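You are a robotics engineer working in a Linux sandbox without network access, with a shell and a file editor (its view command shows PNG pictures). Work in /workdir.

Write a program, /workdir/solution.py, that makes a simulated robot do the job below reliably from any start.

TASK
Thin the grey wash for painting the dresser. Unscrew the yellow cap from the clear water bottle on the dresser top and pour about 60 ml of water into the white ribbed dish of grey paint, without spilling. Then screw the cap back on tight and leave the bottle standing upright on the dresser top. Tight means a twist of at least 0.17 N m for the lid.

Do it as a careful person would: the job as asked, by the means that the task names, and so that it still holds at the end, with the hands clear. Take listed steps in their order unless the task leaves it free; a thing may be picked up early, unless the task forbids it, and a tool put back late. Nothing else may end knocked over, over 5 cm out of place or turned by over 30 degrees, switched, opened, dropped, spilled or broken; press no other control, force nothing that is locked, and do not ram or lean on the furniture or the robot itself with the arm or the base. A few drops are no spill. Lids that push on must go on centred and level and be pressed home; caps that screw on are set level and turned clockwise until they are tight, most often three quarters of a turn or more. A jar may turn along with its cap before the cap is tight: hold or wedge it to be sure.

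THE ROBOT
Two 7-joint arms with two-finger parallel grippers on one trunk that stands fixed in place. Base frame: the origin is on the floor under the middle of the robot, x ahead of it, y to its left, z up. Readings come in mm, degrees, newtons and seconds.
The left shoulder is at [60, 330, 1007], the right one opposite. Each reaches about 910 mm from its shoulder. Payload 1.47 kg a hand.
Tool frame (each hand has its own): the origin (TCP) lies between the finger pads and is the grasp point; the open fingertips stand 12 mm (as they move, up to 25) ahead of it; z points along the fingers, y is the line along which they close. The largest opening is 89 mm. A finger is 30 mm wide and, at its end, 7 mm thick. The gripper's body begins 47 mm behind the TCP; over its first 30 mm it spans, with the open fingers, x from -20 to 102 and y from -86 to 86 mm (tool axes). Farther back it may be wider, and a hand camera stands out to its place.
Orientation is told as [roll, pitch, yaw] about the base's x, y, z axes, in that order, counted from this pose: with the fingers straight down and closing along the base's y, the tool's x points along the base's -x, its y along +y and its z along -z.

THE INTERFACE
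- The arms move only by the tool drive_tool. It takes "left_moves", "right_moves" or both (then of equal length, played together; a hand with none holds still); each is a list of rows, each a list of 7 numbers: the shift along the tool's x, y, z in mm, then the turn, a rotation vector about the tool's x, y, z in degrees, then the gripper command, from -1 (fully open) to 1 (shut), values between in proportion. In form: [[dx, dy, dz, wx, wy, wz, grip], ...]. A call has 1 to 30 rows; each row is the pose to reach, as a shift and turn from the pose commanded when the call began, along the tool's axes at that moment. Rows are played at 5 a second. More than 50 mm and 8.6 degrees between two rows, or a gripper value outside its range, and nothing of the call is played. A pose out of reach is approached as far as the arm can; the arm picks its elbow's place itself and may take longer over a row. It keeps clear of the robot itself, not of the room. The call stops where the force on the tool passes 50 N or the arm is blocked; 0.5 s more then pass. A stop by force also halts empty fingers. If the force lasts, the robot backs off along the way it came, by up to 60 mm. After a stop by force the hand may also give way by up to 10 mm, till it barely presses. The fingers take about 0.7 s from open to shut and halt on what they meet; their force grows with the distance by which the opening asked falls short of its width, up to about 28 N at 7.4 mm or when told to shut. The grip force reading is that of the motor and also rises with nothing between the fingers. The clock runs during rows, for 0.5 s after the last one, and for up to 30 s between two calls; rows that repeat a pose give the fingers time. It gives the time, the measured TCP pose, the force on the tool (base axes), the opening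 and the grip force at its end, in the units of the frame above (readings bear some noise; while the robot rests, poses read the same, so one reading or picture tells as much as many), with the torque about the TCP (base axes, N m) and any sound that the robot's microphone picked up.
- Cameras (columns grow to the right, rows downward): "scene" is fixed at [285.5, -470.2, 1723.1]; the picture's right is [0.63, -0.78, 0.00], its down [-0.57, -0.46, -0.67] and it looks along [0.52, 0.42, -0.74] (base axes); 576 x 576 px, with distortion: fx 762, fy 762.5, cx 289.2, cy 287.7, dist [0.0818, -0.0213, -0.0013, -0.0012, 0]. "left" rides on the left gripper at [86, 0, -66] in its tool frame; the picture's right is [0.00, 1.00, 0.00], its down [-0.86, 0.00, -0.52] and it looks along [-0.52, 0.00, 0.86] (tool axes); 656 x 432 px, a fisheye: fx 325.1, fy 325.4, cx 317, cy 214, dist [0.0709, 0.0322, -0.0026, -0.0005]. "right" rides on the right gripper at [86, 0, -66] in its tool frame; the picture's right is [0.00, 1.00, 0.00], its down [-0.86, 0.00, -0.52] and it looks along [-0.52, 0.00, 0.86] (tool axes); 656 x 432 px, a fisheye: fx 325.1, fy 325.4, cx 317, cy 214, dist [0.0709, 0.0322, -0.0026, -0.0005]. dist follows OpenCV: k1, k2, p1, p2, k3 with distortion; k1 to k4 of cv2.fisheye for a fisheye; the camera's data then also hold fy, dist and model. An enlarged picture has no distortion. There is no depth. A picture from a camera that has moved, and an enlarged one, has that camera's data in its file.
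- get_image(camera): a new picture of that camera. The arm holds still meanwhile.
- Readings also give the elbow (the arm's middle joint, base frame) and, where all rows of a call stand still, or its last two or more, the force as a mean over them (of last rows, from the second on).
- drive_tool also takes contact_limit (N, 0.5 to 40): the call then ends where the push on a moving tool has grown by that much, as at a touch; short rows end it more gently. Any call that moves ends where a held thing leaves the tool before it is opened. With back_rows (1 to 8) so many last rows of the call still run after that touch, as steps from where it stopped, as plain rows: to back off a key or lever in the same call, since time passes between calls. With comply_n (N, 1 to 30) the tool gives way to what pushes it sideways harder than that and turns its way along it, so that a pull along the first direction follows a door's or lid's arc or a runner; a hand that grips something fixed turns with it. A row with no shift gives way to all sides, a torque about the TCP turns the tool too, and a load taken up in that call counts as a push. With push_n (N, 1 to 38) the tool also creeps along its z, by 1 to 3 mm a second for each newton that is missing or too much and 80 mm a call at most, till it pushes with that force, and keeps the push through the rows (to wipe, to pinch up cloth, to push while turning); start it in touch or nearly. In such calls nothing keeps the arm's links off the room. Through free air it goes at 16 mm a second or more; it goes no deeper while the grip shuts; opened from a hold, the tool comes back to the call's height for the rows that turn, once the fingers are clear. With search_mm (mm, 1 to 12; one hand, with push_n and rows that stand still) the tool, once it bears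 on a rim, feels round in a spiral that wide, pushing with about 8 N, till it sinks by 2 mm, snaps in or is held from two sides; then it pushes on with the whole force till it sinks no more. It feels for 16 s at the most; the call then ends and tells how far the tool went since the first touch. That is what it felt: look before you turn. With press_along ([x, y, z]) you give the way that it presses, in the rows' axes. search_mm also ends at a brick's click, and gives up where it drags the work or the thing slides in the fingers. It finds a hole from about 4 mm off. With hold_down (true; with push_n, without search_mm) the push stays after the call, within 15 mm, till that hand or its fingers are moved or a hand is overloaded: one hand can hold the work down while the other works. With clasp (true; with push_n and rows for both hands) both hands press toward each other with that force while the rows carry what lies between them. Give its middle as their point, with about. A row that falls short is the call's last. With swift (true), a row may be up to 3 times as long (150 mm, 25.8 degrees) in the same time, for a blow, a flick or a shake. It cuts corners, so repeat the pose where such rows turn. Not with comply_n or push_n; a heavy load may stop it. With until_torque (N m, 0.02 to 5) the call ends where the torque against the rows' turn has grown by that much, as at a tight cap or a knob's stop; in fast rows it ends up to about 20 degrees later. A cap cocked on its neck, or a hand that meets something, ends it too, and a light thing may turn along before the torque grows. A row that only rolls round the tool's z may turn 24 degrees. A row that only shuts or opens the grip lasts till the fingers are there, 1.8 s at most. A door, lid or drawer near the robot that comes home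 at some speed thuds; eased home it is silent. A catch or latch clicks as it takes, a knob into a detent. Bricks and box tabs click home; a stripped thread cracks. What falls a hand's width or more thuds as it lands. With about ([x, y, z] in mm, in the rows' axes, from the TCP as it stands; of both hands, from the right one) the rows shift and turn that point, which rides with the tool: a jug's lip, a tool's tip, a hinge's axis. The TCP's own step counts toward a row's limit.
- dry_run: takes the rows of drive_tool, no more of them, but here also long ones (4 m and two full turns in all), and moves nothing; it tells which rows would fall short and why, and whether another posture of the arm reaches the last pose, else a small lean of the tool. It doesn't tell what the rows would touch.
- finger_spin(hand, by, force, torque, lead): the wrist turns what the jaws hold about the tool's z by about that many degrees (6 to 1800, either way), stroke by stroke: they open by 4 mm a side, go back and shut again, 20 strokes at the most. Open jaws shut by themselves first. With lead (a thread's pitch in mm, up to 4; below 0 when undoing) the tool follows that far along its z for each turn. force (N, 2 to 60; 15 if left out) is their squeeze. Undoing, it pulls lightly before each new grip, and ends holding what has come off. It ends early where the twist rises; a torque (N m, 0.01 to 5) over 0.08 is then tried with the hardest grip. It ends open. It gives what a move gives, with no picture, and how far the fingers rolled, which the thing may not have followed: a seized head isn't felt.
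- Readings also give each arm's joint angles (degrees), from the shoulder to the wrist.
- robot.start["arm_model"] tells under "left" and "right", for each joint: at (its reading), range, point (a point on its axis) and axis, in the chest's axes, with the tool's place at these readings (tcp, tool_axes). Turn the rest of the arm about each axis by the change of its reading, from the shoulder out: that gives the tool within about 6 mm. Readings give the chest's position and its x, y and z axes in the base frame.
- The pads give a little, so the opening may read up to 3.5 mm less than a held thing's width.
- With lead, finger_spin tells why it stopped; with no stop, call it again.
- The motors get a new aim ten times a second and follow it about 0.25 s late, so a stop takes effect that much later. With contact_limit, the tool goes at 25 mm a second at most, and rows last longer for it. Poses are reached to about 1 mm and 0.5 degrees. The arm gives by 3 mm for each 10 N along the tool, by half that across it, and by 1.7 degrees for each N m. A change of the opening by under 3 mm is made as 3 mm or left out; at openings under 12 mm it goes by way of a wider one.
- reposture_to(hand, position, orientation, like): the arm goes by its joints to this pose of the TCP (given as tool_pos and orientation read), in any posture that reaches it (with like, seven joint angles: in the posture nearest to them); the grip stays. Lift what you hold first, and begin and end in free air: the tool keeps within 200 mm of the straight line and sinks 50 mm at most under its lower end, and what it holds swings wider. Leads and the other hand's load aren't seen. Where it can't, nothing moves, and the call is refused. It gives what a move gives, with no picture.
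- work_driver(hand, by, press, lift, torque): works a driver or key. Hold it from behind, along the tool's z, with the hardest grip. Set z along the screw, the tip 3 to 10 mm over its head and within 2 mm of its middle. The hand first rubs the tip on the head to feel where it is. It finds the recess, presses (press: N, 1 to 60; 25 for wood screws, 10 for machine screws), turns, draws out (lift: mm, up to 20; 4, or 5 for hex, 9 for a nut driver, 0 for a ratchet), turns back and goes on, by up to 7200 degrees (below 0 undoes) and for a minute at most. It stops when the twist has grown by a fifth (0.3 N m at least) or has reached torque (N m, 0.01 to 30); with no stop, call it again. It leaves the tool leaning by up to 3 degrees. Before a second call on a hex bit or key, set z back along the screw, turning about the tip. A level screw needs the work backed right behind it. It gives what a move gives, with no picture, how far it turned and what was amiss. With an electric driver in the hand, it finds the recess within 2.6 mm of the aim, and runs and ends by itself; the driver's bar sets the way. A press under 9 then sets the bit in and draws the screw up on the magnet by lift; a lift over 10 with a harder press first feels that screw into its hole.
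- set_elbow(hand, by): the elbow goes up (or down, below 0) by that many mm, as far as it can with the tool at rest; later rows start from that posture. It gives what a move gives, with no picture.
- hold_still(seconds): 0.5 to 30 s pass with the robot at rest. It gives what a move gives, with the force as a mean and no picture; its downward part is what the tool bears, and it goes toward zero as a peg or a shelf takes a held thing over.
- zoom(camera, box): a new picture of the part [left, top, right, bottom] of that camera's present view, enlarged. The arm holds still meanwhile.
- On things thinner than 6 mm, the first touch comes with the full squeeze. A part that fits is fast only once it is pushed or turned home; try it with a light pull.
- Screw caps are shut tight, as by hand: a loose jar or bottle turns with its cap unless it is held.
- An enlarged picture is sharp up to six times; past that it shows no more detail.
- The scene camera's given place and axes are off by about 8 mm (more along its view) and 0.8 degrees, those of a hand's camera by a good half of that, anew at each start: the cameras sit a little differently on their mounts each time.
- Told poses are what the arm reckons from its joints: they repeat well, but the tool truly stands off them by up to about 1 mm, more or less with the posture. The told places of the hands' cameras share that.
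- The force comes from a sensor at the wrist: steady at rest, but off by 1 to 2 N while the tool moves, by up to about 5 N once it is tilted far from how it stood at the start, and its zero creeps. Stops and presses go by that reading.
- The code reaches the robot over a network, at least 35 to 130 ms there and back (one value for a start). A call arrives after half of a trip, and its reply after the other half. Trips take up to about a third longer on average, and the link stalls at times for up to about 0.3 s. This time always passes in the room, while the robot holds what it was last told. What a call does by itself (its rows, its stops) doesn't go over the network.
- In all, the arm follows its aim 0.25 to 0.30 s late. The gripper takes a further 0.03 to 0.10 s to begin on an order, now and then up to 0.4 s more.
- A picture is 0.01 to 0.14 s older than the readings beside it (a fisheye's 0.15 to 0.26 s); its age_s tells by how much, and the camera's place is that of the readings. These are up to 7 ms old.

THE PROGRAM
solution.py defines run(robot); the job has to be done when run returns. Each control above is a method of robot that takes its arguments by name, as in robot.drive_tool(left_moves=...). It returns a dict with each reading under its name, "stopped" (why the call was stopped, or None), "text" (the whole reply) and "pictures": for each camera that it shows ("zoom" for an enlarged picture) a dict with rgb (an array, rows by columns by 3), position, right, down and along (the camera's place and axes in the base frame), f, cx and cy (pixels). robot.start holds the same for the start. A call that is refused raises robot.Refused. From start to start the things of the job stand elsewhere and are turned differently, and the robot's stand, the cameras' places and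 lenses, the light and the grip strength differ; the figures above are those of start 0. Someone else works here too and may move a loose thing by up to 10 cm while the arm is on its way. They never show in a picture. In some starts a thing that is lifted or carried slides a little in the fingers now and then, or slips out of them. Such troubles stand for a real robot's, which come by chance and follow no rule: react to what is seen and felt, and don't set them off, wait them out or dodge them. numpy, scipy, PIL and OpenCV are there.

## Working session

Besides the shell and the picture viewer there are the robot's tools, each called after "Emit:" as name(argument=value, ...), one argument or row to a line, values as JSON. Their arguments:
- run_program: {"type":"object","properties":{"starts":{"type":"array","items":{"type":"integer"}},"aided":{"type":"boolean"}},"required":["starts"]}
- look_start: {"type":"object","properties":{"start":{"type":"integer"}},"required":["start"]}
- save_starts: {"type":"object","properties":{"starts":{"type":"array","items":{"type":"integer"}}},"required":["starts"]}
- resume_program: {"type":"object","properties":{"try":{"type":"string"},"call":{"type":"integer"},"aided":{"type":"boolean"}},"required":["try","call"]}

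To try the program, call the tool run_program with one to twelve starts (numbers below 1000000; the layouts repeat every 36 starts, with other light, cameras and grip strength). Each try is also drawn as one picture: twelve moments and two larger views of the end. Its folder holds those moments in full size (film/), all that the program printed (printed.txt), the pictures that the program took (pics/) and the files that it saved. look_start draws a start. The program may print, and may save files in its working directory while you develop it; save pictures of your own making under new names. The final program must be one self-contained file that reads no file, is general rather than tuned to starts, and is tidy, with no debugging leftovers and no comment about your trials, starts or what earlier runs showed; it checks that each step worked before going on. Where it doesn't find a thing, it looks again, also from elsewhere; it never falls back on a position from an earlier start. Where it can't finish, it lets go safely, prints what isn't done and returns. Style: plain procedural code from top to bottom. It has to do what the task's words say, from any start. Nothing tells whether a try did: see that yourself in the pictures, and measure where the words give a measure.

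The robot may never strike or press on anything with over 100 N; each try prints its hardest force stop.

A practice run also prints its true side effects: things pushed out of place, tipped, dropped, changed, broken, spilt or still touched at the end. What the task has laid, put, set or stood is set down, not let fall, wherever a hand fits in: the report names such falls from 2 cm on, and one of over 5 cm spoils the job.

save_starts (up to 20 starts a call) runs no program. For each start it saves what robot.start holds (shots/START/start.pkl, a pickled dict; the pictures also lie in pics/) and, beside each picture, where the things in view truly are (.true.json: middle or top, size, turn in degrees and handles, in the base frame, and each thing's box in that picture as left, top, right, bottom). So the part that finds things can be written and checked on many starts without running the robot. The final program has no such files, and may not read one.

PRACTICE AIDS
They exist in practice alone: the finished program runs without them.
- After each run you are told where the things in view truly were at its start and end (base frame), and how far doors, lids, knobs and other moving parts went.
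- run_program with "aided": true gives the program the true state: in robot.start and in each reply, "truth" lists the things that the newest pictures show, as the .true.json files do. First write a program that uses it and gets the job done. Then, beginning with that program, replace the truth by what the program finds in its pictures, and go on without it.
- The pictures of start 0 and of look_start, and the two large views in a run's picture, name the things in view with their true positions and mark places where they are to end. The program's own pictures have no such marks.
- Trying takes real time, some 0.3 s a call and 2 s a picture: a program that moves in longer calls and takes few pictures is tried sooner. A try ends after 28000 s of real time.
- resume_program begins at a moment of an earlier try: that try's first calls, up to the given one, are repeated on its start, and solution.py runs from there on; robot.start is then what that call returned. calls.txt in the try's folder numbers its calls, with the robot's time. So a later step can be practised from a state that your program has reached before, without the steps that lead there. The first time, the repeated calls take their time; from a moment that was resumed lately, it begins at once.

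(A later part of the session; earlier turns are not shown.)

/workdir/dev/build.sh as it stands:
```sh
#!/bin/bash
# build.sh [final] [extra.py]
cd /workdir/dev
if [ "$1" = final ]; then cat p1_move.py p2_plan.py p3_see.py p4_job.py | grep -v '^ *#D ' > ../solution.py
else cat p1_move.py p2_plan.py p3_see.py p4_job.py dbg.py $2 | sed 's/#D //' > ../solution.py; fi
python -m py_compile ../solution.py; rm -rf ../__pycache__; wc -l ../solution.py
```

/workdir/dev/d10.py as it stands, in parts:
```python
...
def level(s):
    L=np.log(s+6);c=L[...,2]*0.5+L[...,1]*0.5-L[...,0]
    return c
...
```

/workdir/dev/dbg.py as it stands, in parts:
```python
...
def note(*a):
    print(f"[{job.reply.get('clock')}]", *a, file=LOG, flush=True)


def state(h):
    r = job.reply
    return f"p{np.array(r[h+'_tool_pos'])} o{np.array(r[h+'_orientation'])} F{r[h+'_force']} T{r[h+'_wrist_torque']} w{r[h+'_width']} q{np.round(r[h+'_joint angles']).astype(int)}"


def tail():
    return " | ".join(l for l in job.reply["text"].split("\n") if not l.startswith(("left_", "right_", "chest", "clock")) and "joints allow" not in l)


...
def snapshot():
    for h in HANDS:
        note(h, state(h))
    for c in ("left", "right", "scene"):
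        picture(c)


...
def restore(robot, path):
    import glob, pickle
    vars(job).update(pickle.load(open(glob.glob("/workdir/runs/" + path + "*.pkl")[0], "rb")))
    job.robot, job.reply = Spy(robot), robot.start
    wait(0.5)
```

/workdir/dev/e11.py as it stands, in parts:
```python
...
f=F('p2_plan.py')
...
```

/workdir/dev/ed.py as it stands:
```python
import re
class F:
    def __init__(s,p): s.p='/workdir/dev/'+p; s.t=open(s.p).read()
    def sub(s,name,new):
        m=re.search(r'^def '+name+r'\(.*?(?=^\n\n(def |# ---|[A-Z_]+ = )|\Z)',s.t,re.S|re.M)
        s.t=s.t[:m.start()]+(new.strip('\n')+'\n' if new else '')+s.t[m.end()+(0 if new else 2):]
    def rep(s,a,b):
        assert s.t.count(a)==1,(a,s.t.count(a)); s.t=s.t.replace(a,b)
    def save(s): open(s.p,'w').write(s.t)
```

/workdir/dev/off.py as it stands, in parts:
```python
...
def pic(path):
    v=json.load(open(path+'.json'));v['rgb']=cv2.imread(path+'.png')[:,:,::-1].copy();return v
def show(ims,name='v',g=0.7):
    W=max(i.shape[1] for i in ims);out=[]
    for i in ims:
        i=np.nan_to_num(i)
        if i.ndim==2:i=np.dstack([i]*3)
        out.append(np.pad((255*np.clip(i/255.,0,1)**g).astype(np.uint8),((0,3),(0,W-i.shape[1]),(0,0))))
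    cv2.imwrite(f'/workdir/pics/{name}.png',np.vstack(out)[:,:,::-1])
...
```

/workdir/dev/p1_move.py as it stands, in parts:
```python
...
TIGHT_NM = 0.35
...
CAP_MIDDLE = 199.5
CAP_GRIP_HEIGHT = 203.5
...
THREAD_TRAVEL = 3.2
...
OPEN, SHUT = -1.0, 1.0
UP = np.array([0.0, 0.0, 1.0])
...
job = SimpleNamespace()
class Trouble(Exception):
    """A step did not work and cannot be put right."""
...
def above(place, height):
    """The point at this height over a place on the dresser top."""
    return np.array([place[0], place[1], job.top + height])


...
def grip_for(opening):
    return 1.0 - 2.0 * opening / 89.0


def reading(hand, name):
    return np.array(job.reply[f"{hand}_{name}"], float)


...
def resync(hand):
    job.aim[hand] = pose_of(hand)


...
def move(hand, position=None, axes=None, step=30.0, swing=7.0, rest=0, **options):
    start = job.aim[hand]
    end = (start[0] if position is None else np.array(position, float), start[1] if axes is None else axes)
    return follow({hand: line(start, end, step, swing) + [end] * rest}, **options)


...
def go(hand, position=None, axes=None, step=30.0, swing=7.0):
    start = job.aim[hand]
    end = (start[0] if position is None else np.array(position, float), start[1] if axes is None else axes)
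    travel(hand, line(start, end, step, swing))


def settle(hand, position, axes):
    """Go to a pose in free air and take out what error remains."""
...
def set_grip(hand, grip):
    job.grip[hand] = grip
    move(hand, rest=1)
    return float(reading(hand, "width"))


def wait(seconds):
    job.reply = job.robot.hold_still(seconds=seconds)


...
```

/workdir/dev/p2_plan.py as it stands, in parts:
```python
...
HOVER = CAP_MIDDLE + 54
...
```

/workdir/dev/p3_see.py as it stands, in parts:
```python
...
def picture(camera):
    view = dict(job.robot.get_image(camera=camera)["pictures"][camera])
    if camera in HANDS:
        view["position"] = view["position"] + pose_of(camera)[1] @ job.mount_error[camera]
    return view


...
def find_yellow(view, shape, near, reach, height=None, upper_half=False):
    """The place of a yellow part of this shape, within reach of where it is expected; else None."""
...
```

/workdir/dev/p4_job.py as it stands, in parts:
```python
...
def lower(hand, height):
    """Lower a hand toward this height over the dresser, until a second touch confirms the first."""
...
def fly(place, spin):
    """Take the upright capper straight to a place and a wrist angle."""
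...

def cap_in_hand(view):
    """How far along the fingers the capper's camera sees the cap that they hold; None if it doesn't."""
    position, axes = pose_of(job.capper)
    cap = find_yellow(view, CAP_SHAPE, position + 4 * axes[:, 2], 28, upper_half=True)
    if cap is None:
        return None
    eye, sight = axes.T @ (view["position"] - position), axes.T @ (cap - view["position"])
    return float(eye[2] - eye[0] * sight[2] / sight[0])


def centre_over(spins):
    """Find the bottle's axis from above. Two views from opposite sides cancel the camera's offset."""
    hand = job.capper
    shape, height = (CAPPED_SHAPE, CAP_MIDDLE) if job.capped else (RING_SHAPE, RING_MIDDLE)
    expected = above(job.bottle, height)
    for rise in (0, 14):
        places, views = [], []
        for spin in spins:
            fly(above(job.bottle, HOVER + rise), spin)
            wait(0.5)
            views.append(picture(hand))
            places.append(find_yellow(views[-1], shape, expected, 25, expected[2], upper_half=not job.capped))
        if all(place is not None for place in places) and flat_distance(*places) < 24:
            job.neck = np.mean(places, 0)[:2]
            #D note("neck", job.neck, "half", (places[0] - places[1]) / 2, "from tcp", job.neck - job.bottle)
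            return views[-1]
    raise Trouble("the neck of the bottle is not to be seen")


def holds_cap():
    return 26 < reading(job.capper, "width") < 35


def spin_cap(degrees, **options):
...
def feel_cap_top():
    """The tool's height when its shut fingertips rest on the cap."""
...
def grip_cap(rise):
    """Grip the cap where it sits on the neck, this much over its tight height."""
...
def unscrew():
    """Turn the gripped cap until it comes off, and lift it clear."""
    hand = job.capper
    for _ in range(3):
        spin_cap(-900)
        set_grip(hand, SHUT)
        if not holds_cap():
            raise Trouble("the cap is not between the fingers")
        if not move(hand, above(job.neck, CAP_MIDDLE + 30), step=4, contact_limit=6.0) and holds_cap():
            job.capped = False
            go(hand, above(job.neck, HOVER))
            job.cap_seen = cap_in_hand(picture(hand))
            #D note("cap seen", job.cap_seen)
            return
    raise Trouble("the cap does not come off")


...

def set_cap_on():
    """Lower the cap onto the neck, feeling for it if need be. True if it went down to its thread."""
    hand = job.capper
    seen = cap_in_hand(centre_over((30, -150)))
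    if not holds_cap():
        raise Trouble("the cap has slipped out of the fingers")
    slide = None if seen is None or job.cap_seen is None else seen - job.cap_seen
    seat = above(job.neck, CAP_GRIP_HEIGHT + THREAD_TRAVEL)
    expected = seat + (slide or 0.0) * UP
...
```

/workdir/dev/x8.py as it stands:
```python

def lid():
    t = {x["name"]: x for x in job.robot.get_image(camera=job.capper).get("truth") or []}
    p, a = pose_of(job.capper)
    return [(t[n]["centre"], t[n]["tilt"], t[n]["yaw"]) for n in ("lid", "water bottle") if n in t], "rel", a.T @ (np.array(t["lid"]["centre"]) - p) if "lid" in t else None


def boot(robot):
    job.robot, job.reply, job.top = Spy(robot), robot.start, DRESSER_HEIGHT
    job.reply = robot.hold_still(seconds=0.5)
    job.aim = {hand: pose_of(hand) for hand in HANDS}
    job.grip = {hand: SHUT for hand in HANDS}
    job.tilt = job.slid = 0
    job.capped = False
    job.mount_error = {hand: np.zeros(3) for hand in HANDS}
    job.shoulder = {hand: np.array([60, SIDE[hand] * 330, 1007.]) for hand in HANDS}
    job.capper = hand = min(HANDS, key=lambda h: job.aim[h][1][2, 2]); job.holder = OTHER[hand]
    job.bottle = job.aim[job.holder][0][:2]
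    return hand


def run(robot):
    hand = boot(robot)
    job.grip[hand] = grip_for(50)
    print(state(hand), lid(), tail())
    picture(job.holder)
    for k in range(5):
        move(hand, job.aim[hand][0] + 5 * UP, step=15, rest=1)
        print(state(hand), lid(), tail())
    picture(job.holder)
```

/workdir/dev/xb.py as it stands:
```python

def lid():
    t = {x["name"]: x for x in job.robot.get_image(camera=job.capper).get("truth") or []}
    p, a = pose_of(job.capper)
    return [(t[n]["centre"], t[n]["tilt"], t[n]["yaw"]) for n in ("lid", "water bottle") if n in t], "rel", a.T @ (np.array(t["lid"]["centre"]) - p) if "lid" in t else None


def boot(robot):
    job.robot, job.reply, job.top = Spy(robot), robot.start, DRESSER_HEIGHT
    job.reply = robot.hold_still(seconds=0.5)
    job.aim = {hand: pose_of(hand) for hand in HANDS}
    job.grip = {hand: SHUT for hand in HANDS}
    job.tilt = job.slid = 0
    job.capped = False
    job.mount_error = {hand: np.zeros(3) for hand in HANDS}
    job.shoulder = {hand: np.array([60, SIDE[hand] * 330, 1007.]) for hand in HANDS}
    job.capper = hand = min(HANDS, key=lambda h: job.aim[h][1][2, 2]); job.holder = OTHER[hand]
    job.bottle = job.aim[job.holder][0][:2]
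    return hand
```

Emit:
resume_program(
  try="031_start139",
  call=273,
  aided=true,
)

```text
start 139: the program ran to its end; ended at 386 s after 14 calls; force stops 0; side effects: water is still touched; picture: runs/036_start139/film.png
truly, at the start (base frame, mm): water bottle middle [546.0, 252.0, 964.0], turned -123.0 degrees; paint dish middle [563.0, 108.0, 888.0], turned 95.0 degrees; lid middle [546.0, 252.0, 1063.0], turned -123.0 degrees
truly, at the end (base frame, mm): water bottle middle [490.0, -11.0, 965.0], turned -145.0 degrees; paint dish middle [564.0, 108.0, 888.0], turned 95.0 degrees; lid middle [490.0, -10.0, 1066.0], turned 136.0 degrees; paint brush middle [560.0, -189.0, 871.0], turned -90.0 degrees; long drawer middle [592.0, 0.0, 692.0], slid to 0.0 (shut 0.0, open 300.0)
truly, parts that move: long drawer slides from 0 (shut) to 300 (open) mm: 0 at the start, 0 to 0 on the way, 0 at the end
p[ 489.9   -9.9 1058.2] o[-0.5 -0.3  7.1] F[-1.0, 0.3, 0.2] T[-0.05, -0.14, -0.02] w49.6 q[  17   12   23   88   -5   81 -147] ([([490.0, -10.0, 1066.0], 0, 136.0), ([490.0, -11.0, 965.0], 0, -145.0)], 'rel', array([-0.1, -0.2, -7.8])) 
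p[ 491.8   -9.  1058.4] o[-0.1 -0.1  7.1] F[-1.0, 0.4, 0.2] T[-0.05, -0.13, -0.01] w49.6 q[  17   13   23   87   -5   81 -147] ([([490.0, -10.0, 1066.0], 0, 136.0), ([490.0, -11.0, 965.0], 0, -145.0)], 'rel', array([ 1.9, -0.8, -7.6])) 
p[ 492.3   -8.7 1063. ] o[-0.1 -0.1  7.1] F[-0.8, 0.4, 0.3] T[-0.05, -0.12, -0.01] w49.6 q[  17   13   23   86   -5   82 -147] ([([490.0, -10.0, 1066.0], 0, 136.0), ([490.0, -11.0, 965.0], 0, -145.0)], 'rel', array([ 2.4, -1. , -3. ])) 
p[ 492.2   -8.6 1068.4] o[-0.1 -0.1  7.1] F[-0.9, 0.3, 0.3] T[-0.05, -0.12, -0.01] w49.6 q[  17   13   23   85   -5   83 -147] ([([490.0, -10.0, 1066.0], 0, 136.0), ([490.0, -11.0, 965.0], 0, -145.0)], 'rel', array([ 2.4, -1.1,  2.4])) 
p[ 492.2   -8.9 1073.1] o[-0.1 -0.1  7.1] F[-0.7, 0.4, 0.3] T[-0.05, -0.09, -0.01] w49.6 q[  17   13   23   84   -5   84 -147] ([([490.0, -10.0, 1066.0], 0, 136.0), ([490.0, -11.0, 965.0], 0, -145.0)], 'rel', array([ 2.3, -0.8,  7.1])) 
p[ 491.9   -8.8 1078.1] o[-0.1 -0.1  7.1] F[-0.8, 0.2, 0.4] T[-0.03, -0.11, -0.01] w49.6 q[  17   13   23   83   -5   84 -147] ([([490.0, -10.0, 1066.0], 0, 136.0), ([490.0, -11.0, 965.0], 0, -145.0)], 'rel', array([ 2.1, -0.9, 12.1]))
```

```bash
cd /workdir/dev; cat xb.py > x8.py; cat >> x8.py <<'EOF'


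def run(robot):
    print({k: v for k, v in robot.start.items() if k in ("text",)})
    hand = boot(robot)
    job.grip[hand] = grip_for(50)
    print(state(hand), lid(), tail())
    picture(job.holder)
EOF
./build.sh dbg x8.py
```

```text
1638 ../solution.py
```

Emit:
resume_program(
  try="031_start139",
  call=274,
  aided=true,
)

```text
start 139: the program ran to its end; ended at 382 s after 3 calls; force stops 0; side effects: water is still touched; picture: runs/037_start139/film.png
truly, at the start (base frame, mm): water bottle middle [546.0, 252.0, 964.0], turned -123.0 degrees; paint dish middle [563.0, 108.0, 888.0], turned 95.0 degrees; lid middle [546.0, 252.0, 1063.0], turned -123.0 degrees
truly, at the end (base frame, mm): water bottle middle [490.0, -11.0, 965.0], turned -145.0 degrees; paint dish middle [564.0, 108.0, 888.0], turned 95.0 degrees; lid middle [490.0, -10.0, 1066.0], turned 136.0 degrees; paint brush middle [560.0, -189.0, 871.0], turned -90.0 degrees; long drawer middle [592.0, 0.0, 692.0], slid to 0.0 (shut 0.0, open 300.0)
truly, parts that move: long drawer slides from 0 (shut) to 300 (open) mm: 0 at the start, 0 to 0 on the way, 0 at the end
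{'text': "clock: 380.3\nleft_tool_pos: [489.6, -9.4, 973.3]\nleft_orientation: [86.1, 89.8, -163.8]\nleft_force: [-1.9, 0.0, 3.5]\nleft_mean force: [-2.01, 0.17, 3.58]\nleft_wrist_torque: [0.34, 0.26, 0.09]\nleft_width: 58.9\nleft_finger_force: 27.7\nleft_joint angles: [22.3, 7.1, -1.6, 140.8, 126.3, 69.8, -154.3]\nleft_elbow: [142.1, 298.0, 1291.0]\nright_tool_pos: [491.2, -8.3, 1111.2]\nright_orientation: [-0.1, -0.1, 7.1]\nright_force: [-0.9, 0.4, 0.3]\nright_mean force: [-1.01, 0.31, 0.51]\nright_wrist_torque: [-0.04, -0.13, -0.01]\nright_width: 49.6\nright_finger_force: 0.1\nright_joint angles: [17.9, 14.5, 23.2, 76.2, -5.8, 90.4, -146.7]\nright_elbow: [167.9, -272.9, 1279.2]\nright joints allow a turn about the tool's z of: [330.0, -30.0]\nchest position: [0.1, -0.0, 1007.1]\nchest axes: [[1.0, 0.0, 0.0001], [0.0, 1.0, 0.0], [-0.0001, 0.0, 1.0]]"}
p[ 491.3   -8.4 1111.1] o[-0.1 -0.1  7.1] F[-0.9, 0.3, 0.3] T[-0.04, -0.12, -0.01] w49.6 q[  18   14   23   76   -6   90 -147] ([([490.0, -10.0, 1066.0], 0, 136.0), ([490.0, -11.0, 965.0], 0, -145.0)], 'rel', array([ 1.6, -1.3, 45.1]))
```

Emit:
resume_program(
  try="031_start139",
  call=275,
  aided=true,
)

```text
start 139: the program ran to its end; ended at 385 s after 3 calls; force stops 0; side effects: water is still touched; picture: runs/038_start139/film.png
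truly, at the start (base frame, mm): water bottle middle [546.0, 252.0, 964.0], turned -123.0 degrees; paint dish middle [563.0, 108.0, 888.0], turned 95.0 degrees; lid middle [546.0, 252.0, 1063.0], turned -123.0 degrees
truly, at the end (base frame, mm): water bottle middle [490.0, -11.0, 965.0], turned -145.0 degrees; paint dish middle [564.0, 108.0, 888.0], turned 95.0 degrees; lid middle [490.0, -10.0, 1066.0], turned 136.0 degrees; paint brush middle [560.0, -189.0, 871.0], turned -90.0 degrees; long drawer middle [592.0, 0.0, 692.0], slid to 0.0 (shut 0.0, open 300.0)
truly, parts that move: long drawer slides from 0 (shut) to 300 (open) mm: 0 at the start, 0 to 0 on the way, 0 at the end
{'text': "clock: 383.8\nleft_tool_pos: [489.6, -9.4, 973.3]\nleft_orientation: [88.0, 90.0, -161.9]\nleft_force: [-1.5, 0.1, 3.1]\nleft_wrist_torque: [0.33, 0.25, 0.05]\nleft_width: 58.9\nleft_finger_force: 28.0\nleft_joint angles: [22.3, 7.2, -1.6, 140.8, 126.2, 69.9, -154.4]\nleft_elbow: [143.2, 298.0, 1291.0]\nright_tool_pos: [486.7, -7.6, 1113.5]\nright_orientation: [-0.1, -0.2, -87.1]\nright_force: [-0.8, 0.3, 0.5]\nright_wrist_torque: [-0.04, -0.1, -0.01]\nright_width: 49.6\nright_finger_force: 0.0\nright_joint angles: [24.8, 13.5, 15.0, 76.5, -3.5, 90.6, -53.5]\nright_elbow: [161.2, -268.0, 1280.1]\nright joints allow a turn about the tool's z of: [230.0, -120.0]\nchest position: [0.0, -0.0, 1007.1]\nchest axes: [[1.0, 0.0, 0.0001], [0.0, 1.0, 0.0], [-0.0001, 0.0, 1.0]]"}
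p[ 486.9   -7.  1113.3] o[ -0.1  -0.2 -87. ] F[-0.7, 0.3, 0.4] T[-0.04, -0.08, -0.01] w49.6 q[ 25  14  15  76  -4  91 -54] ([([490.0, -10.0, 1066.0], 0, 136.0), ([490.0, -11.0, 965.0], 0, -145.0)], 'rel', array([-3. ,  3. , 47.3]))
```

Emit:
resume_program(
  try="031_start139",
  call=277,
  aided=true,
)

```text
start 139: the program ran to its end; ended at 390 s after 3 calls; force stops 0; side effects: water is still touched; picture: runs/039_start139/film.png
truly, at the start (base frame, mm): water bottle middle [546.0, 252.0, 964.0], turned -123.0 degrees; paint dish middle [563.0, 108.0, 888.0], turned 95.0 degrees; lid middle [546.0, 252.0, 1063.0], turned -123.0 degrees
truly, at the end (base frame, mm): water bottle middle [490.0, -11.0, 965.0], turned -145.0 degrees; paint dish middle [564.0, 108.0, 888.0], turned 95.0 degrees; lid middle [490.0, -10.0, 1066.0], turned 136.0 degrees; paint brush middle [560.0, -189.0, 871.0], turned -90.0 degrees; long drawer middle [592.0, 0.0, 692.0], slid to 0.0 (shut 0.0, open 300.0); folded t-shirt middle [648.0, -40.0, 664.0], turned -90.0 degrees; folded t-shirt middle [648.0, 275.0, 664.0], turned -90.0 degrees
truly, parts that move: long drawer slides from 0 (shut) to 300 (open) mm: 0 at the start, 0 to 0 on the way, 0 at the end
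{'text': 'clock: 388.1\nleft_tool_pos: [489.7, -9.4, 973.4]\nleft_orientation: [87.3, 90.0, -162.6]\nleft_force: [-1.3, 0.3, 3.4]\nleft_mean force: [-1.39, 0.25, 3.34]\nleft_wrist_torque: [0.34, 0.21, 0.05]\nleft_width: 58.9\nleft_finger_force: 27.7\nleft_joint angles: [22.3, 7.2, -1.6, 140.8, 126.2, 69.9, -154.3]\nleft_elbow: [143.1, 298.0, 1291.0]\nright_tool_pos: [481.8, -5.6, 1116.1]\nright_orientation: [0.0, -0.1, -174.2]\nright_force: [-0.8, 0.4, 0.5]\nright_mean force: [-0.85, 0.43, 0.52]\nright_wrist_torque: [-0.05, -0.11, -0.01]\nright_width: 49.6\nright_finger_force: 0.1\nright_joint angles: [30.7, 12.7, 8.1, 76.8, -1.7, 90.8, 32.9]\nright_elbow: [154.9, -264.9, 1281.2]\nchest position: [0.1, -0.0, 1007.1]\nchest axes: [[1.0, 0.0, 0.0], [0.0, 1.0, 0.0], [0.0, 0.0, 1.0]]'}
p[ 481.8   -5.6 1116.1] o[   0.    -0.1 -174.2] F[-0.8, 0.4, 0.5] T[-0.06, -0.11, -0.01] w49.6 q[31 13  8 77 -2 91 33] ([([490.0, -10.0, 1066.0], 0, 136.0), ([490.0, -11.0, 965.0], 0, -145.0)], 'rel', array([ 7.8,  5.2, 50.1]))
```

```bash
cd /workdir/dev; ls ../runs/039_start139/pics/ | tail -8; python - <<'EOF'
exec(open('off.py').read())
ims=[]
for p in ['031_start139/pics/313_right','031_start139/pics/318_right']+[f[14:-4] for f in sorted(glob.glob('/workdir/runs/039_start139/pics/*right.png'))[-1:]]+[f[14:-4] for f in sorted(glob.glob('/workdir/runs/032_start139/pics/*right.png')) if 0]:
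    v=pic('/workdir/runs/'+p);print(p,v['position'],v['along'])
    ims.append(cv2.resize(v['rgb'][140:320,230:410],None,fx=2.8,fy=2.8,interpolation=cv2.INTER_CUBIC))
show([np.hstack(ims)],g=0.8)
EOF
```

```text
319_right.json
319_right.png
320_left.json
320_left.png
031_start139/pics/313_right [575.3, 0.8, 1182.1] [-0.515, -0.0626, -0.8549]
031_start139/pics/318_right [403.9, -20.3, 1182.3] [0.5133, 0.0644, -0.8558]
039_start139/pics/319_right [568.2, 3.0, 1181.7] [-0.5174, -0.0506, -0.8542]
```

View /workdir/pics/v.png

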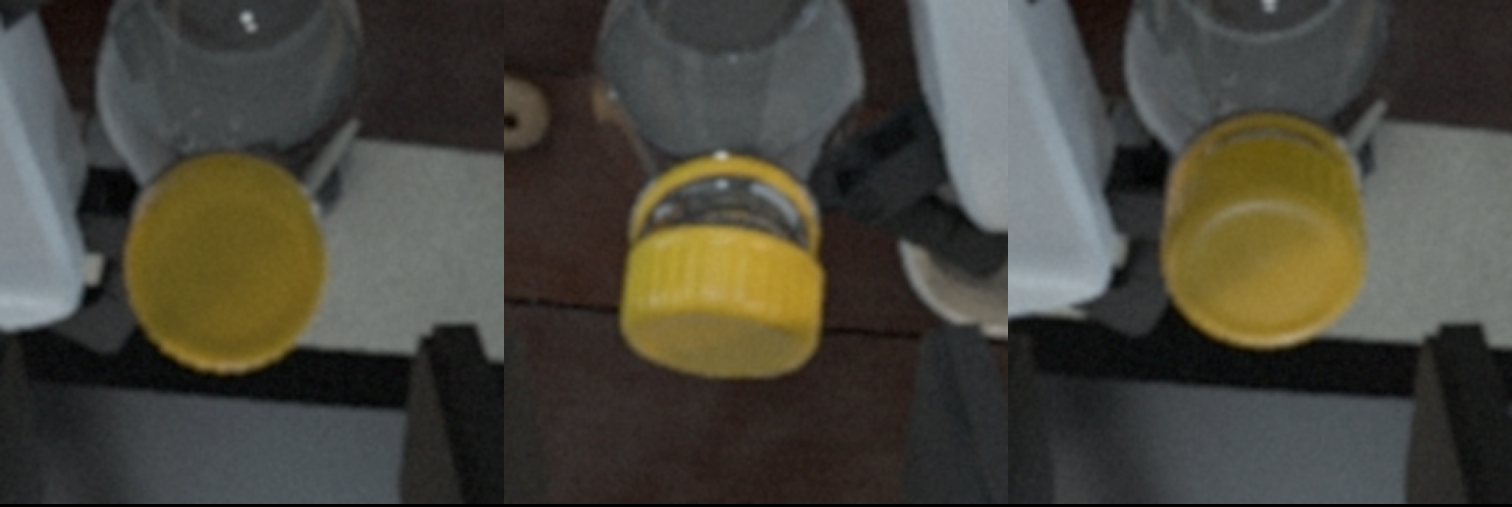

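```bash
cd /workdir/dev; cat xb.py > x8.py; cat >> x8.py <<'EOF'


def run(robot):
    hand = boot(robot)
    job.neck = job.aim[hand][0][:2]
    print(state(hand)[:40], lid())
    set_grip(hand, grip_for(50))
    print("open", lid())
    print("top", feel_cap_top() - 863, lid())
    print("top", feel_cap_top() - 863, lid())
    for force in (5.0, 8.0, 12.0):
        set_grip(hand, SHUT)
        move(hand, above(job.neck, CAP_MIDDLE + 16), step=2, contact_limit=force)
        print(force, state(hand)[:80], lid())
        go(hand, above(job.neck, CAP_MIDDLE + 44), step=15)
EOF
./build.sh dbg x8.py
```

```text
1645 ../solution.py
```

Emit:
resume_program(
  try="031_start139",
  call=286,
  aided=true,
)

```text
start 139: the program ran to its end; ended at 438 s after 31 calls; force stops 0; side effects: water is still touched; picture: runs/040_start139/film.png
truly, at the start (base frame, mm): water bottle middle [546.0, 252.0, 964.0], turned -123.0 degrees; paint dish middle [563.0, 108.0, 888.0], turned 95.0 degrees; lid middle [546.0, 252.0, 1063.0], turned -123.0 degrees
truly, at the end (base frame, mm): water bottle middle [491.0, -12.0, 965.0], turned -145.0 degrees; paint dish middle [564.0, 108.0, 888.0], turned 95.0 degrees; lid middle [491.0, -11.0, 1066.0], turned 134.0 degrees; paint brush middle [560.0, -189.0, 871.0], turned -90.0 degrees; long drawer middle [592.0, 0.0, 692.0], slid to 0.0 (shut 0.0, open 300.0)
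truly, parts that move: long drawer slides from 0 (shut) to 300 (open) mm: 0 at the start, 0 to 0 on the way, 0 at the end
p[ 489.6  -10.1 1070. ] o[ 0.2 -0.1  6.8 ([([493.0, -10.0, 1067.0], 29, 133.0), ([490.0, -11.0, 965.0], 1, -145.0)], 'rel', array([-3.4, -0.3,  3. ]))
open ([([493.0, -10.0, 1067.0], 28, 133.0), ([490.0, -11.0, 965.0], 1, -145.0)], 'rel', array([-3.4, -0.3,  3. ]))
top 239.20000000000005 ([([493.0, -11.0, 1066.0], 22, 133.0), ([491.0, -12.0, 965.0], 0, -145.0)], 'rel', array([-3.1, -1.8, 40.5]))
top 233.70000000000005 ([([491.0, -11.0, 1066.0], 0, 134.0), ([491.0, -12.0, 965.0], 0, -145.0)], 'rel', array([-0.6, -0.8, 40.4]))
5.0 p[ 490.2  -10.4 1096.8] o[ 0.1 -0.1  6.9] F[-1.1, 0.2, 0.9] T[-0.06, -0.13, -0.0 ([([491.0, -11.0, 1066.0], 0, 134.0), ([491.0, -12.0, 965.0], 0, -145.0)], 'rel', array([-0.7, -0.7, 30.8]))
8.0 p[ 489.6   -9.5 1096.5] o[ 0.2 -0.1  6.9] F[-1.0, 0.3, 1.3] T[-0.06, -0.14, -0.0 ([([491.0, -11.0, 1066.0], 0, 134.0), ([491.0, -12.0, 965.0], 0, -145.0)], 'rel', array([-1.2, -1.8, 30.5]))
12.0 p[ 490.2   -9.9 1096.7] o[ 0.1 -0.1  6.9] F[-1.3, -0.1, 1.6] T[-0.03, -0.13, 0.0 ([([491.0, -11.0, 1066.0], 0, 134.0), ([491.0, -12.0, 965.0], 0, -145.0)], 'rel', array([-0.6, -1.2, 30.7]))
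```

```bash
cd /workdir/dev; cp p4_job.py p4_v4.txt; python - <<'EOF'
from ed import F
f=F('p4_job.py')
f.sub('cap_in_hand','')
f.rep('''        places, views = [], []
        for spin in spins:
            fly(above(job.bottle, HOVER + rise), spin)
            wait(0.5)
            views.append(picture(hand))
            places.append(find_yellow(views[-1], shape, expected, 25, expected[2], upper_half=not job.capped))
''','''        places = []
        for spin in spins:
            fly(above(job.bottle, HOVER + rise), spin)
            wait(0.5)
            places.append(find_yellow(picture(hand), shape, expected, 25, expected[2], upper_half=not job.capped))
''')
f.rep("            return views[-1]\n","            return\n")
f.rep('''            job.cap_seen = cap_in_hand(picture(hand))
            #D note("cap seen", job.cap_seen)
''','')
f.sub('set_cap_on','''
def press_cap_level():
    """Tap the loose cap with the shut fingertips until it lies level. Returns its rise over the tight height."""
    for spin in (-150, -150, -60, -60, -105):
        fly(above(job.neck, HOVER), spin)
        rise = feel_cap_top() - job.tight_top
        if rise < THREAD_TRAVEL + 1.5:
            break
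    return rise


def set_cap_on():
    """Lower the cap onto the neck, feeling for it if need be. True if it lies level on its thread, gripped."""
    hand = job.capper
    centre_over((30, -150))
    if not holds_cap():
        raise Trouble("the cap has slipped out of the fingers")
    seat = CAP_GRIP_HEIGHT + THREAD_TRAVEL
    #D job.neck = job.neck + getattr(job, "spoil", 0)
    settle(hand, above(job.neck, seat + 24), job.aim[hand][1])
    lower(hand, seat - 19)
    job.capped = True
    too_high = job.aim[hand][0][2] - job.top - seat
    #D note("cap touch", too_high, reading(hand, "force"))
    #D too_high = getattr(job, "fake", None) or too_high
    if abs(too_high) < 1.2:
        return True
    if too_high > 0:
        move(hand, push_n=8.0, search_mm=5.0, rest=1)
        #D note("   searched", job.aim[hand][0] - above(job.neck, seat), reading(hand, "width"), tail()[:120])
    set_grip(hand, grip_for(50))
    move(hand, above(job.aim[hand][0], HOVER), step=15, rest=2)
    resync(hand)
    rise = press_cap_level()
    centre_over((30, -150))
    grip_cap(min(rise, 9.5))
    if rise > THREAD_TRAVEL + 1.5:
        job.capped = False
        go(hand, above(job.neck, HOVER), step=10)
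    return job.capped
''')
f.save()
EOF
cat xb.py > x8.py; cat >> x8.py <<'EOF'


def run(robot):
    restore(robot, "028_start112/recap")
    hand = job.capper
    for off, fake in (((0, 0), None), ((0, 0), -5), ((2.5, 0), -5), ((0, 2.5), -5), ((-4, 0), -5), ((0, -4), -5), ((3, 3), None), ((-6, 3), None)):
        job.spoil, job.fake = np.array(off, float), fake
        note("=== TEST", off, fake)
        try:
            ok = set_cap_on()
        except Trouble as e:
            print("TROUBLE", e); snapshot(); break
        print(off, fake, ok, round(job.reply["clock"]), lid())
        if ok:
            job.capped = False
            go(hand, above(job.neck, HOVER), step=10)
EOF
./build.sh dbg x8.py
```

```text
1643 ../solution.py
```

Emit:
resume_program(
  try="028_start112",
  call=211,
  aided=true,
)

```text
start 112: the program ran to its end; ended at 440 s after 127 calls; force stops 0; side effects: water is still touched; picture: runs/041_start112/film.png
truly, at the start (base frame, mm): water bottle middle [554.0, 110.0, 964.0], turned -138.0 degrees; paint dish middle [582.0, -20.0, 888.0], turned -28.0 degrees; lid middle [554.0, 110.0, 1063.0], turned -138.0 degrees
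truly, at the end (base frame, mm): water bottle middle [552.0, 113.0, 965.0], turned -134.0 degrees; paint dish middle [582.0, -20.0, 888.0], turned -28.0 degrees; lid middle [727.0, 188.0, 869.0], turned 39.0 degrees; long drawer middle [692.0, 0.0, 692.0], slid to 0.0 (shut 0.0, open 300.0); paint brush middle [625.0, -300.0, 871.0], turned -90.0 degrees
truly, parts that move: long drawer slides from 0 (shut) to 300 (open) mm: 0 at the start, 0 to 0 on the way, 0 at the end
(0, 0) None True 280 ([([552.0, 113.0, 1066.0], 0, 141.0), ([552.0, 113.0, 965.0], 0, -134.0)], 'rel', array([1.4, 0. , 3.5]))
(0, 0) -5 True 341 ([([553.0, 113.0, 1066.0], 0, 141.0), ([553.0, 113.0, 965.0], 0, -134.0)], 'rel', array([-0.1,  0.1,  3.1]))
TROUBLE the neck of the bottle is not to be seen
```

```bash
cd /workdir/dev; grep -h "TEST\|cap touch\|searched\|cap top\|\] neck\|EXC" ../runs/041*/log.txt | cut -c1-150
```

```text
[258.5] === TEST (0, 0) None
[269.9] neck [552.6 113. ] half [2.7 0.8 0. ] from tcp [1.6 1.3]
[279.6] cap touch -0.19999999999998863 [ 0.  -0.6  0.2]
[281.3] === TEST (0, 0) -5
[296.5] neck [552.7 113.1] half [2.7 0.8 0. ] from tcp [1.6 1.5]
[305.1] cap touch -0.4000000000000341 [-0.2 -0.6  0.4]
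[314.9] cap top 233.9
[332.4] neck [552.7 113.4] half [2.6 0.9 0. ] from tcp [1.7 1.8]
[342.4] === TEST (2.5, 0) -5
[357.7] neck [552.9 113.3] half [2.6 1.  0. ] from tcp [1.8 1.7]
[362.3] cap touch 20.200000000000102 [-0.2 -0.5 -0.4]
[369.3] cap top 242.9
[377.6] cap top 241.9
[387.9] cap top 241.0
[395.8] cap top 240.9
[407.6] cap top 227.4
```

```bash
cd /workdir/dev; cp p4_v4.txt p4_job.py; python - <<'EOF'
from ed import F
f=F('p4_job.py')
f.sub('set_cap_on','''
def regrip_cap():
    """Let go of the cap on the neck, tap it level, and grip it afresh. If it won't lie level, lift it off again."""
    hand = job.capper
    set_grip(hand, grip_for(50))
    move(hand, above(job.aim[hand][0], HOVER), step=15, rest=2)
    resync(hand)
    for _ in range(2):
        rise = feel_cap_top() - job.tight_top
        if rise < THREAD_TRAVEL + 1.5:
            break
    centre_over((30, -150))
    grip_cap(min(rise, 9.5))
    if rise > THREAD_TRAVEL + 1.5:
        job.capped = False
        go(hand, above(job.neck, HOVER), step=10)


def set_cap_on():
    """Lower the cap onto the neck, feeling for it if need be. True if it went down to its thread."""
    hand = job.capper
    seen = cap_in_hand(centre_over((30, -150)))
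    if not holds_cap():
        raise Trouble("the cap has slipped out of the fingers")
    slide = 0.0 if seen is None or job.cap_seen is None else seen - job.cap_seen
    #D job.neck = job.neck + getattr(job, "spoil", 0); slide += getattr(job, "fake", 0)
    seat = above(job.neck, CAP_GRIP_HEIGHT + THREAD_TRAVEL)
    settle(hand, seat + (24 + max(slide, 0.0)) * UP, job.aim[hand][1])
    lower(hand, CAP_GRIP_HEIGHT + slide - 4)
    #D note("cap slide", slide, "touch", job.aim[hand][0] - seat, reading(hand, "force"))
    searches = 0
    while job.aim[hand][0][2] > seat[2] + slide + 3.2:
        if searches == 2 or not holds_cap():
            move(hand, above(job.aim[hand][0], HOVER), step=10, rest=2)
            resync(hand)
            return False
        move(hand, push_n=8.0, search_mm=5.0, rest=1)
        searches += 1
        #D note("   searched", job.aim[hand][0] - seat, reading(hand, "width"), tail()[:120])
    job.capped = True
    if searches or abs(job.aim[hand][0][2] - seat[2]) > 1.2:
        regrip_cap()
    return job.capped
''')
f.save()
EOF
cat xb.py > x8.py; cat >> x8.py <<'EOF'


def run(robot):
    restore(robot, "028_start112/recap")
    hand = job.capper
    for off, fake in (((0, 0), 0), ((2.5, 0), 0), ((0, 2.5), 0), ((-3, 3), 0), ((3, -3), 0), ((0, 0), -4), ((0, 0), 0), ((0, -2.5), 4), ((0, 0), 0), ((0, 3.5), 4), ((0, 0), 0)):
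        job.spoil, job.fake = np.array(off, float), fake
        note("=== TEST", off, fake)
        try:
            ok = set_cap_on()
        except Trouble as e:
            print("TROUBLE", e); snapshot(); break
        print(off, fake, ok, round(job.reply["clock"]), lid())
        if ok:
            job.capped = False
            go(hand, above(job.neck, HOVER), step=10)
EOF
./build.sh dbg x8.py
```

```text
1659 ../solution.py
```

Emit:
resume_program(
  try="028_start112",
  call=211,
  aided=true,
)

```text
start 112: the program ran to its end; ended at 898 s after 324 calls; force stops 0; side effects: water is still touched; water/cap is still touched; picture: runs/042_start112/film.png
truly, at the start (base frame, mm): water bottle middle [554.0, 110.0, 964.0], turned -138.0 degrees; paint dish middle [582.0, -20.0, 888.0], turned -28.0 degrees; lid middle [554.0, 110.0, 1063.0], turned -138.0 degrees
truly, at the end (base frame, mm): water bottle middle [553.0, 112.0, 965.0], turned -135.0 degrees; paint dish middle [582.0, -20.0, 888.0], turned -28.0 degrees; lid middle [562.0, 122.0, 1100.0], turned 143.0 degrees; long drawer middle [692.0, 0.0, 692.0], slid to 0.0 (shut 0.0, open 300.0); paint brush middle [625.0, -300.0, 871.0], turned -90.0 degrees
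truly, parts that move: long drawer slides from 0 (shut) to 300 (open) mm: 0 at the start, 0 to 0 on the way, 0 at the end
(0, 0) 0 True 316 ([([552.0, 113.0, 1066.0], 0, 141.0), ([552.0, 113.0, 965.0], 0, -135.0)], 'rel', array([0.5, 0.4, 3.4]))
(2.5, 0) 0 True 387 ([([552.0, 114.0, 1066.0], 0, 140.0), ([552.0, 114.0, 965.0], 0, -135.0)], 'rel', array([0.4, 0.3, 3.9]))
(0, 2.5) 0 True 453 ([([553.0, 114.0, 1066.0], 0, 140.0), ([552.0, 113.0, 965.0], 0, -135.0)], 'rel', array([0.3, 1.3, 4. ]))
(-3, 3) 0 True 516 ([([552.0, 113.0, 1066.0], 0, 140.0), ([551.0, 113.0, 965.0], 0, -135.0)], 'rel', array([0.6, 1.1, 3.3]))
(3, -3) 0 True 584 ([([552.0, 114.0, 1066.0], 0, 140.0), ([552.0, 113.0, 965.0], 1, -135.0)], 'rel', array([0.3, 0.6, 3.8]))
(0, 0) -4 False 646 ([([553.0, 117.0, 1108.0], 1, 139.0), ([551.0, 112.0, 965.0], 1, -135.0)], 'rel', array([-0.1,  0.7,  3.8]))
(0, 0) 0 True 669 ([([553.0, 113.0, 1066.0], 0, 140.0), ([552.0, 113.0, 965.0], 0, -135.0)], 'rel', array([-0.5,  0.8,  3.6]))
(0, -2.5) 4 False 736 ([([556.0, 109.0, 1107.0], 31, 143.0), ([552.0, 112.0, 965.0], 0, -135.0)], 'rel', array([-4.7,  0.2,  9.2]))
(0, 0) 0 False 795 ([([561.0, 109.0, 1102.0], 32, 143.0), ([553.0, 112.0, 965.0], 1, -135.0)], 'rel', array([-5. ,  0.4,  9.2]))
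(0, 3.5) 4 False 839 ([([565.0, 110.0, 1102.0], 31, 143.0), ([553.0, 112.0, 965.0], 2, -135.0)], 'rel', array([-4.6,  0.6,  9.6]))
(0, 0) 0 False 898 ([([562.0, 122.0, 1100.0], 32, 143.0), ([553.0, 112.0, 965.0], 3, -135.0)], 'rel', array([-5.3,  0.6,  9.7]))
```

```bash
cd /workdir/dev; grep -h "TEST\|cap slide\|searched\|cap top\|EXC" ../runs/042*/log.txt | cut -c1-130
```

```text
[258.5] === TEST (0, 0) 0
[278.1] cap slide 0.3958258681422251 touch [ 0.9 -0.6  6.1] [-0.3 -0.1  0.6]
[284.1]    searched [-1.2 -1.9 -0.2] 31.3 the left tool went since the first touch: [-1.8, -1.7, -6.4] | stopped in row 2 (left ha
[292.8] cap top 234.0
[317.3] === TEST (2.5, 0) 0
[340.1] cap slide -1.0915924540787074 touch [ 0.8 -0.5 20.9] [ 0.  -0.2 -0.1]
[351.9]    searched [-3.1  1.1 -0.3] 31.3 the left tool went since the first touch: [-3.7, 1.4, -6.5] | stopped in row 2 (left han
[360.9] cap top 234.0
[388.5] === TEST (0, 2.5) 0
[409.3] cap slide -0.5196414220047529 touch [ 0.1 -0.   6.5] [0.1 0.2 0.4]
[418.4]    searched [-0.5 -3.   0.1] 31.3 the left tool went since the first touch: [-0.3, -2.5, -6.3] | stopped in row 2 (left ha
[427.0] cap top 234.0
[454.4] === TEST (-3, 3) 0
[475.3] cap slide -0.04572245920127216 touch [ 0.6 -0.4  6.7] [ 0.  -0.1  0.6]
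[484.2]    searched [ 2.  -4.2  0.1] 31.3 the left tool went since the first touch: [1.4, -3.5, -6.4] | stopped in row 2 (left han
[493.0] cap top 234.0
[517.6] === TEST (3, -3) 0
[541.3] cap slide -0.6528967550249973 touch [-0.2  0.1  6.1] [ 0.4 -0.1  0.3]
[552.4]    searched [-2.9  2.7 -0.4] 31.3 the left tool went since the first touch: [-2.7, 2.8, -6.5] | stopped in row 2 (left han
[561.2] cap top 234.0
[586.0] === TEST (0, 0) -4
[610.0] cap slide -4.790909621589165 touch [-0.3 -0.1  0. ] [-0.1  0.  -0.2]
[627.2]    searched [ 0.2 -2.   0.1] 31.3 the left tool went since the first touch: [0.3, -1.6, 0.1]
[644.1]    searched [-0.6  1.  -0.4] 31.3 the left tool went since the first touch: [-0.5, 3.1, -0.4]
[646.1] === TEST (0, 0) 0
[669.1] cap slide -1.0378994928570648 touch [-0.5 -0.7 -0.1] [-0.7 -0.9  0.3]
[670.8] === TEST (0, -2.5) 4
[693.7] cap slide 3.1670106852053124 touch [ 0.4 -0.3  6.1] [ 0.3 -0.3  0. ]
[701.4] cap top 241.8
[708.4] cap top 241.6
[735.5] === TEST (0, 0) 0
[759.2] cap slide -4.580829496291415 touch [-0.4 -0.3  6.4] [-0.2 -0.6  0.6]
[776.4]    searched [-0.7 -4.4  6.3] 31.5 the left tool went since the first touch: [-1.0, -4.1, 0.0]
[793.2]    searched [ 3.7 -0.6  6.5] 31.5 the left tool went since the first touch: [4.6, 3.8, 0.1]
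[795.3] === TEST (0, 3.5) 4
[815.2] cap slide -0.8991922603917715 touch [ 0.4 -0.8 19.4] [ 0.5 -0.4  0.3]
[819.8]    searched [-0.2 -2.9  6.4] 31.5 the left tool went since the first touch: [-0.4, -2.3, -12.4] | stopped in row 2 (left h
[837.0]    searched [ 5.1 -4.   6.8] 31.5 the left tool went since the first touch: [5.3, -0.6, 0.3]
[838.8] === TEST (0, 0) 0
[862.2] cap slide -4.890162806676344 touch [-0.7 -0.2  7.1] [-0.1 -0.3  1. ]
[879.5]    searched [ 4.3 -1.   6.7] 31.5 the left tool went since the first touch: [4.9, -0.3, 0.1]
[896.3]    searched [0.7 5.1 6.9] 31.5 the left tool went since the first touch: [-3.6, 5.8, 0.2]
```

```bash
cd /workdir/dev; python - <<'EOF'
from ed import F
f=F('p4_job.py')
f.sub('regrip_cap','''
def regrip_cap():
    """Let go of the cap on the neck and grip it afresh. If it lies cocked, pinch it level from several sides."""
    hand = job.capper
    for spin in (-60, -150, -105, -15, None):
        set_grip(hand, grip_for(54))
        move(hand, above(job.aim[hand][0], HOVER), step=15, rest=2)
        resync(hand)
        #D note("   lid", lid() if "lid" in globals() else "")
        if spin is None or feel_cap_top() - job.tight_top < THREAD_TRAVEL + 1.5:
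            break
        fly(above(job.neck, HOVER), spin)
        grip_cap(THREAD_TRAVEL)
    centre_over((30, -150))
    grip_cap(THREAD_TRAVEL)
''')
f.rep("        regrip_cap()\n    return job.capped\n","        regrip_cap()\n    return True\n")
f.save()
EOF
cat xb.py > x8.py; cat >> x8.py <<'EOF'


def run(robot):
    restore(robot, "028_start112/recap")
    hand = job.capper
    for off, fake in (((0, -2.5), 4.5), ((0, 2.5), 4.5), ((-2, 0), 4.5), ((1.5, 1.5), 4.5), ((-1.5, -2), 4.5), ((1, -1.5), 4.5)):
        job.spoil, job.fake = np.array(off, float), fake
        note("=== TEST", off, fake)
        try:
            ok = set_cap_on()
        except Trouble as e:
            print("TROUBLE", e); snapshot(); break
        now = lid()
        print(off, fake, ok, round(job.reply["clock"]), now)
        if now[0][0][1] > 5:
            for _ in range(4):
                s = spin_cap(360, torque=TIGHT_NM)
                print("   spun", s, lid())
                if s:
                    break
            set_grip(hand, SHUT)
            unscrew()
        elif ok:
            job.capped = False
            go(hand, above(job.neck, HOVER), step=10)
EOF
./build.sh dbg x8.py
```

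```text
1667 ../solution.py
```

Emit:
resume_program(
  try="028_start112",
  call=211,
  aided=true,
)

```text
start 112: the program ran to its end; ended at 322 s after 42 calls; force stops 0; side effects: water is still touched; water/cap is still touched; picture: runs/043_start112/film.png
truly, at the start (base frame, mm): water bottle middle [554.0, 110.0, 964.0], turned -138.0 degrees; paint dish middle [582.0, -20.0, 888.0], turned -28.0 degrees; lid middle [554.0, 110.0, 1063.0], turned -138.0 degrees
truly, at the end (base frame, mm): water bottle middle [553.0, 111.0, 965.0], turned -134.0 degrees; paint dish middle [582.0, -20.0, 888.0], turned -28.0 degrees; lid middle [554.0, 122.0, 1063.0], turned 153.0 degrees; long drawer middle [692.0, 0.0, 692.0], slid to 0.0 (shut 0.0, open 300.0); paint brush middle [625.0, -300.0, 871.0], turned -90.0 degrees
truly, parts that move: long drawer slides from 0 (shut) to 300 (open) mm: 0 at the start, 0 to 0 on the way, 0 at the end
(0, -2.5) 4.5 True 275 ([([553.0, 112.0, 1066.0], 0, 141.0), ([553.0, 113.0, 965.0], 0, -134.0)], 'rel', array([0.5, 0.5, 3.2]))
TROUBLE the cap is not between the fingers
```

```bash
cd /workdir/dev; grep -h "TEST\|cap slide\|searched\|cap top\|EXC\|    lid" ../runs/043*/log.txt | cut -c1-100
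```

```text
[258.5] === TEST (0, -2.5) 4.5
[275.3] cap slide 4.9845326871731 touch [ 0.2  0.9 -0.5] [-0.5 -0.2  0.3]
[277.0] === TEST (0, 2.5) 4.5
[298.3] cap slide 4.945003276428949 touch [ 0.  -0.5  6.3] [-0.2 -0.4  0.8]
[301.1]    lid ([([552.0, 124.0, 1063.0], 59, 154.0), ([553.0, 112.0, 964.0], 0, -134.0)], 'rel', ar
[306.1] cap top 241.0
```

```bash
cd /workdir/dev; cat xb.py > x8.py; cat >> x8.py <<'EOF'


def run(robot):
    hand = boot(robot)
    job.neck = np.array([489.9, -10.7]); job.tight_top = 863 + 231.0
    axes = job.aim[hand][1]
    for k, width in enumerate((3, 4, 5, 3, 4, 5, 3, 4, 5, 5, 5, 5)):
        move(hand, push_n=8.0, search_mm=float(width), rest=1)
        now = lid()
        print(width, round(job.reply["clock"]), state(hand)[:75], now[0][0], now[2], tail()[40:110])
        if now[0][0][1] > 8:
            job.capped = True
            regrip_cap()
            print("regripped", lid())
            job.capped = False
        move(hand, above(job.aim[hand][0], 235), step=10, rest=2)
        resync(hand)
        settle(hand, above(job.neck + 0.6 * np.array([np.cos(k * 2), np.sin(k * 2)]), 230), axes)
        lower(hand, 185)
        print("    touch", job.aim[hand][0][2] - 863 - 206.7)
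EOF
./build.sh dbg x8.py
```

```text
1662 ../solution.py
```

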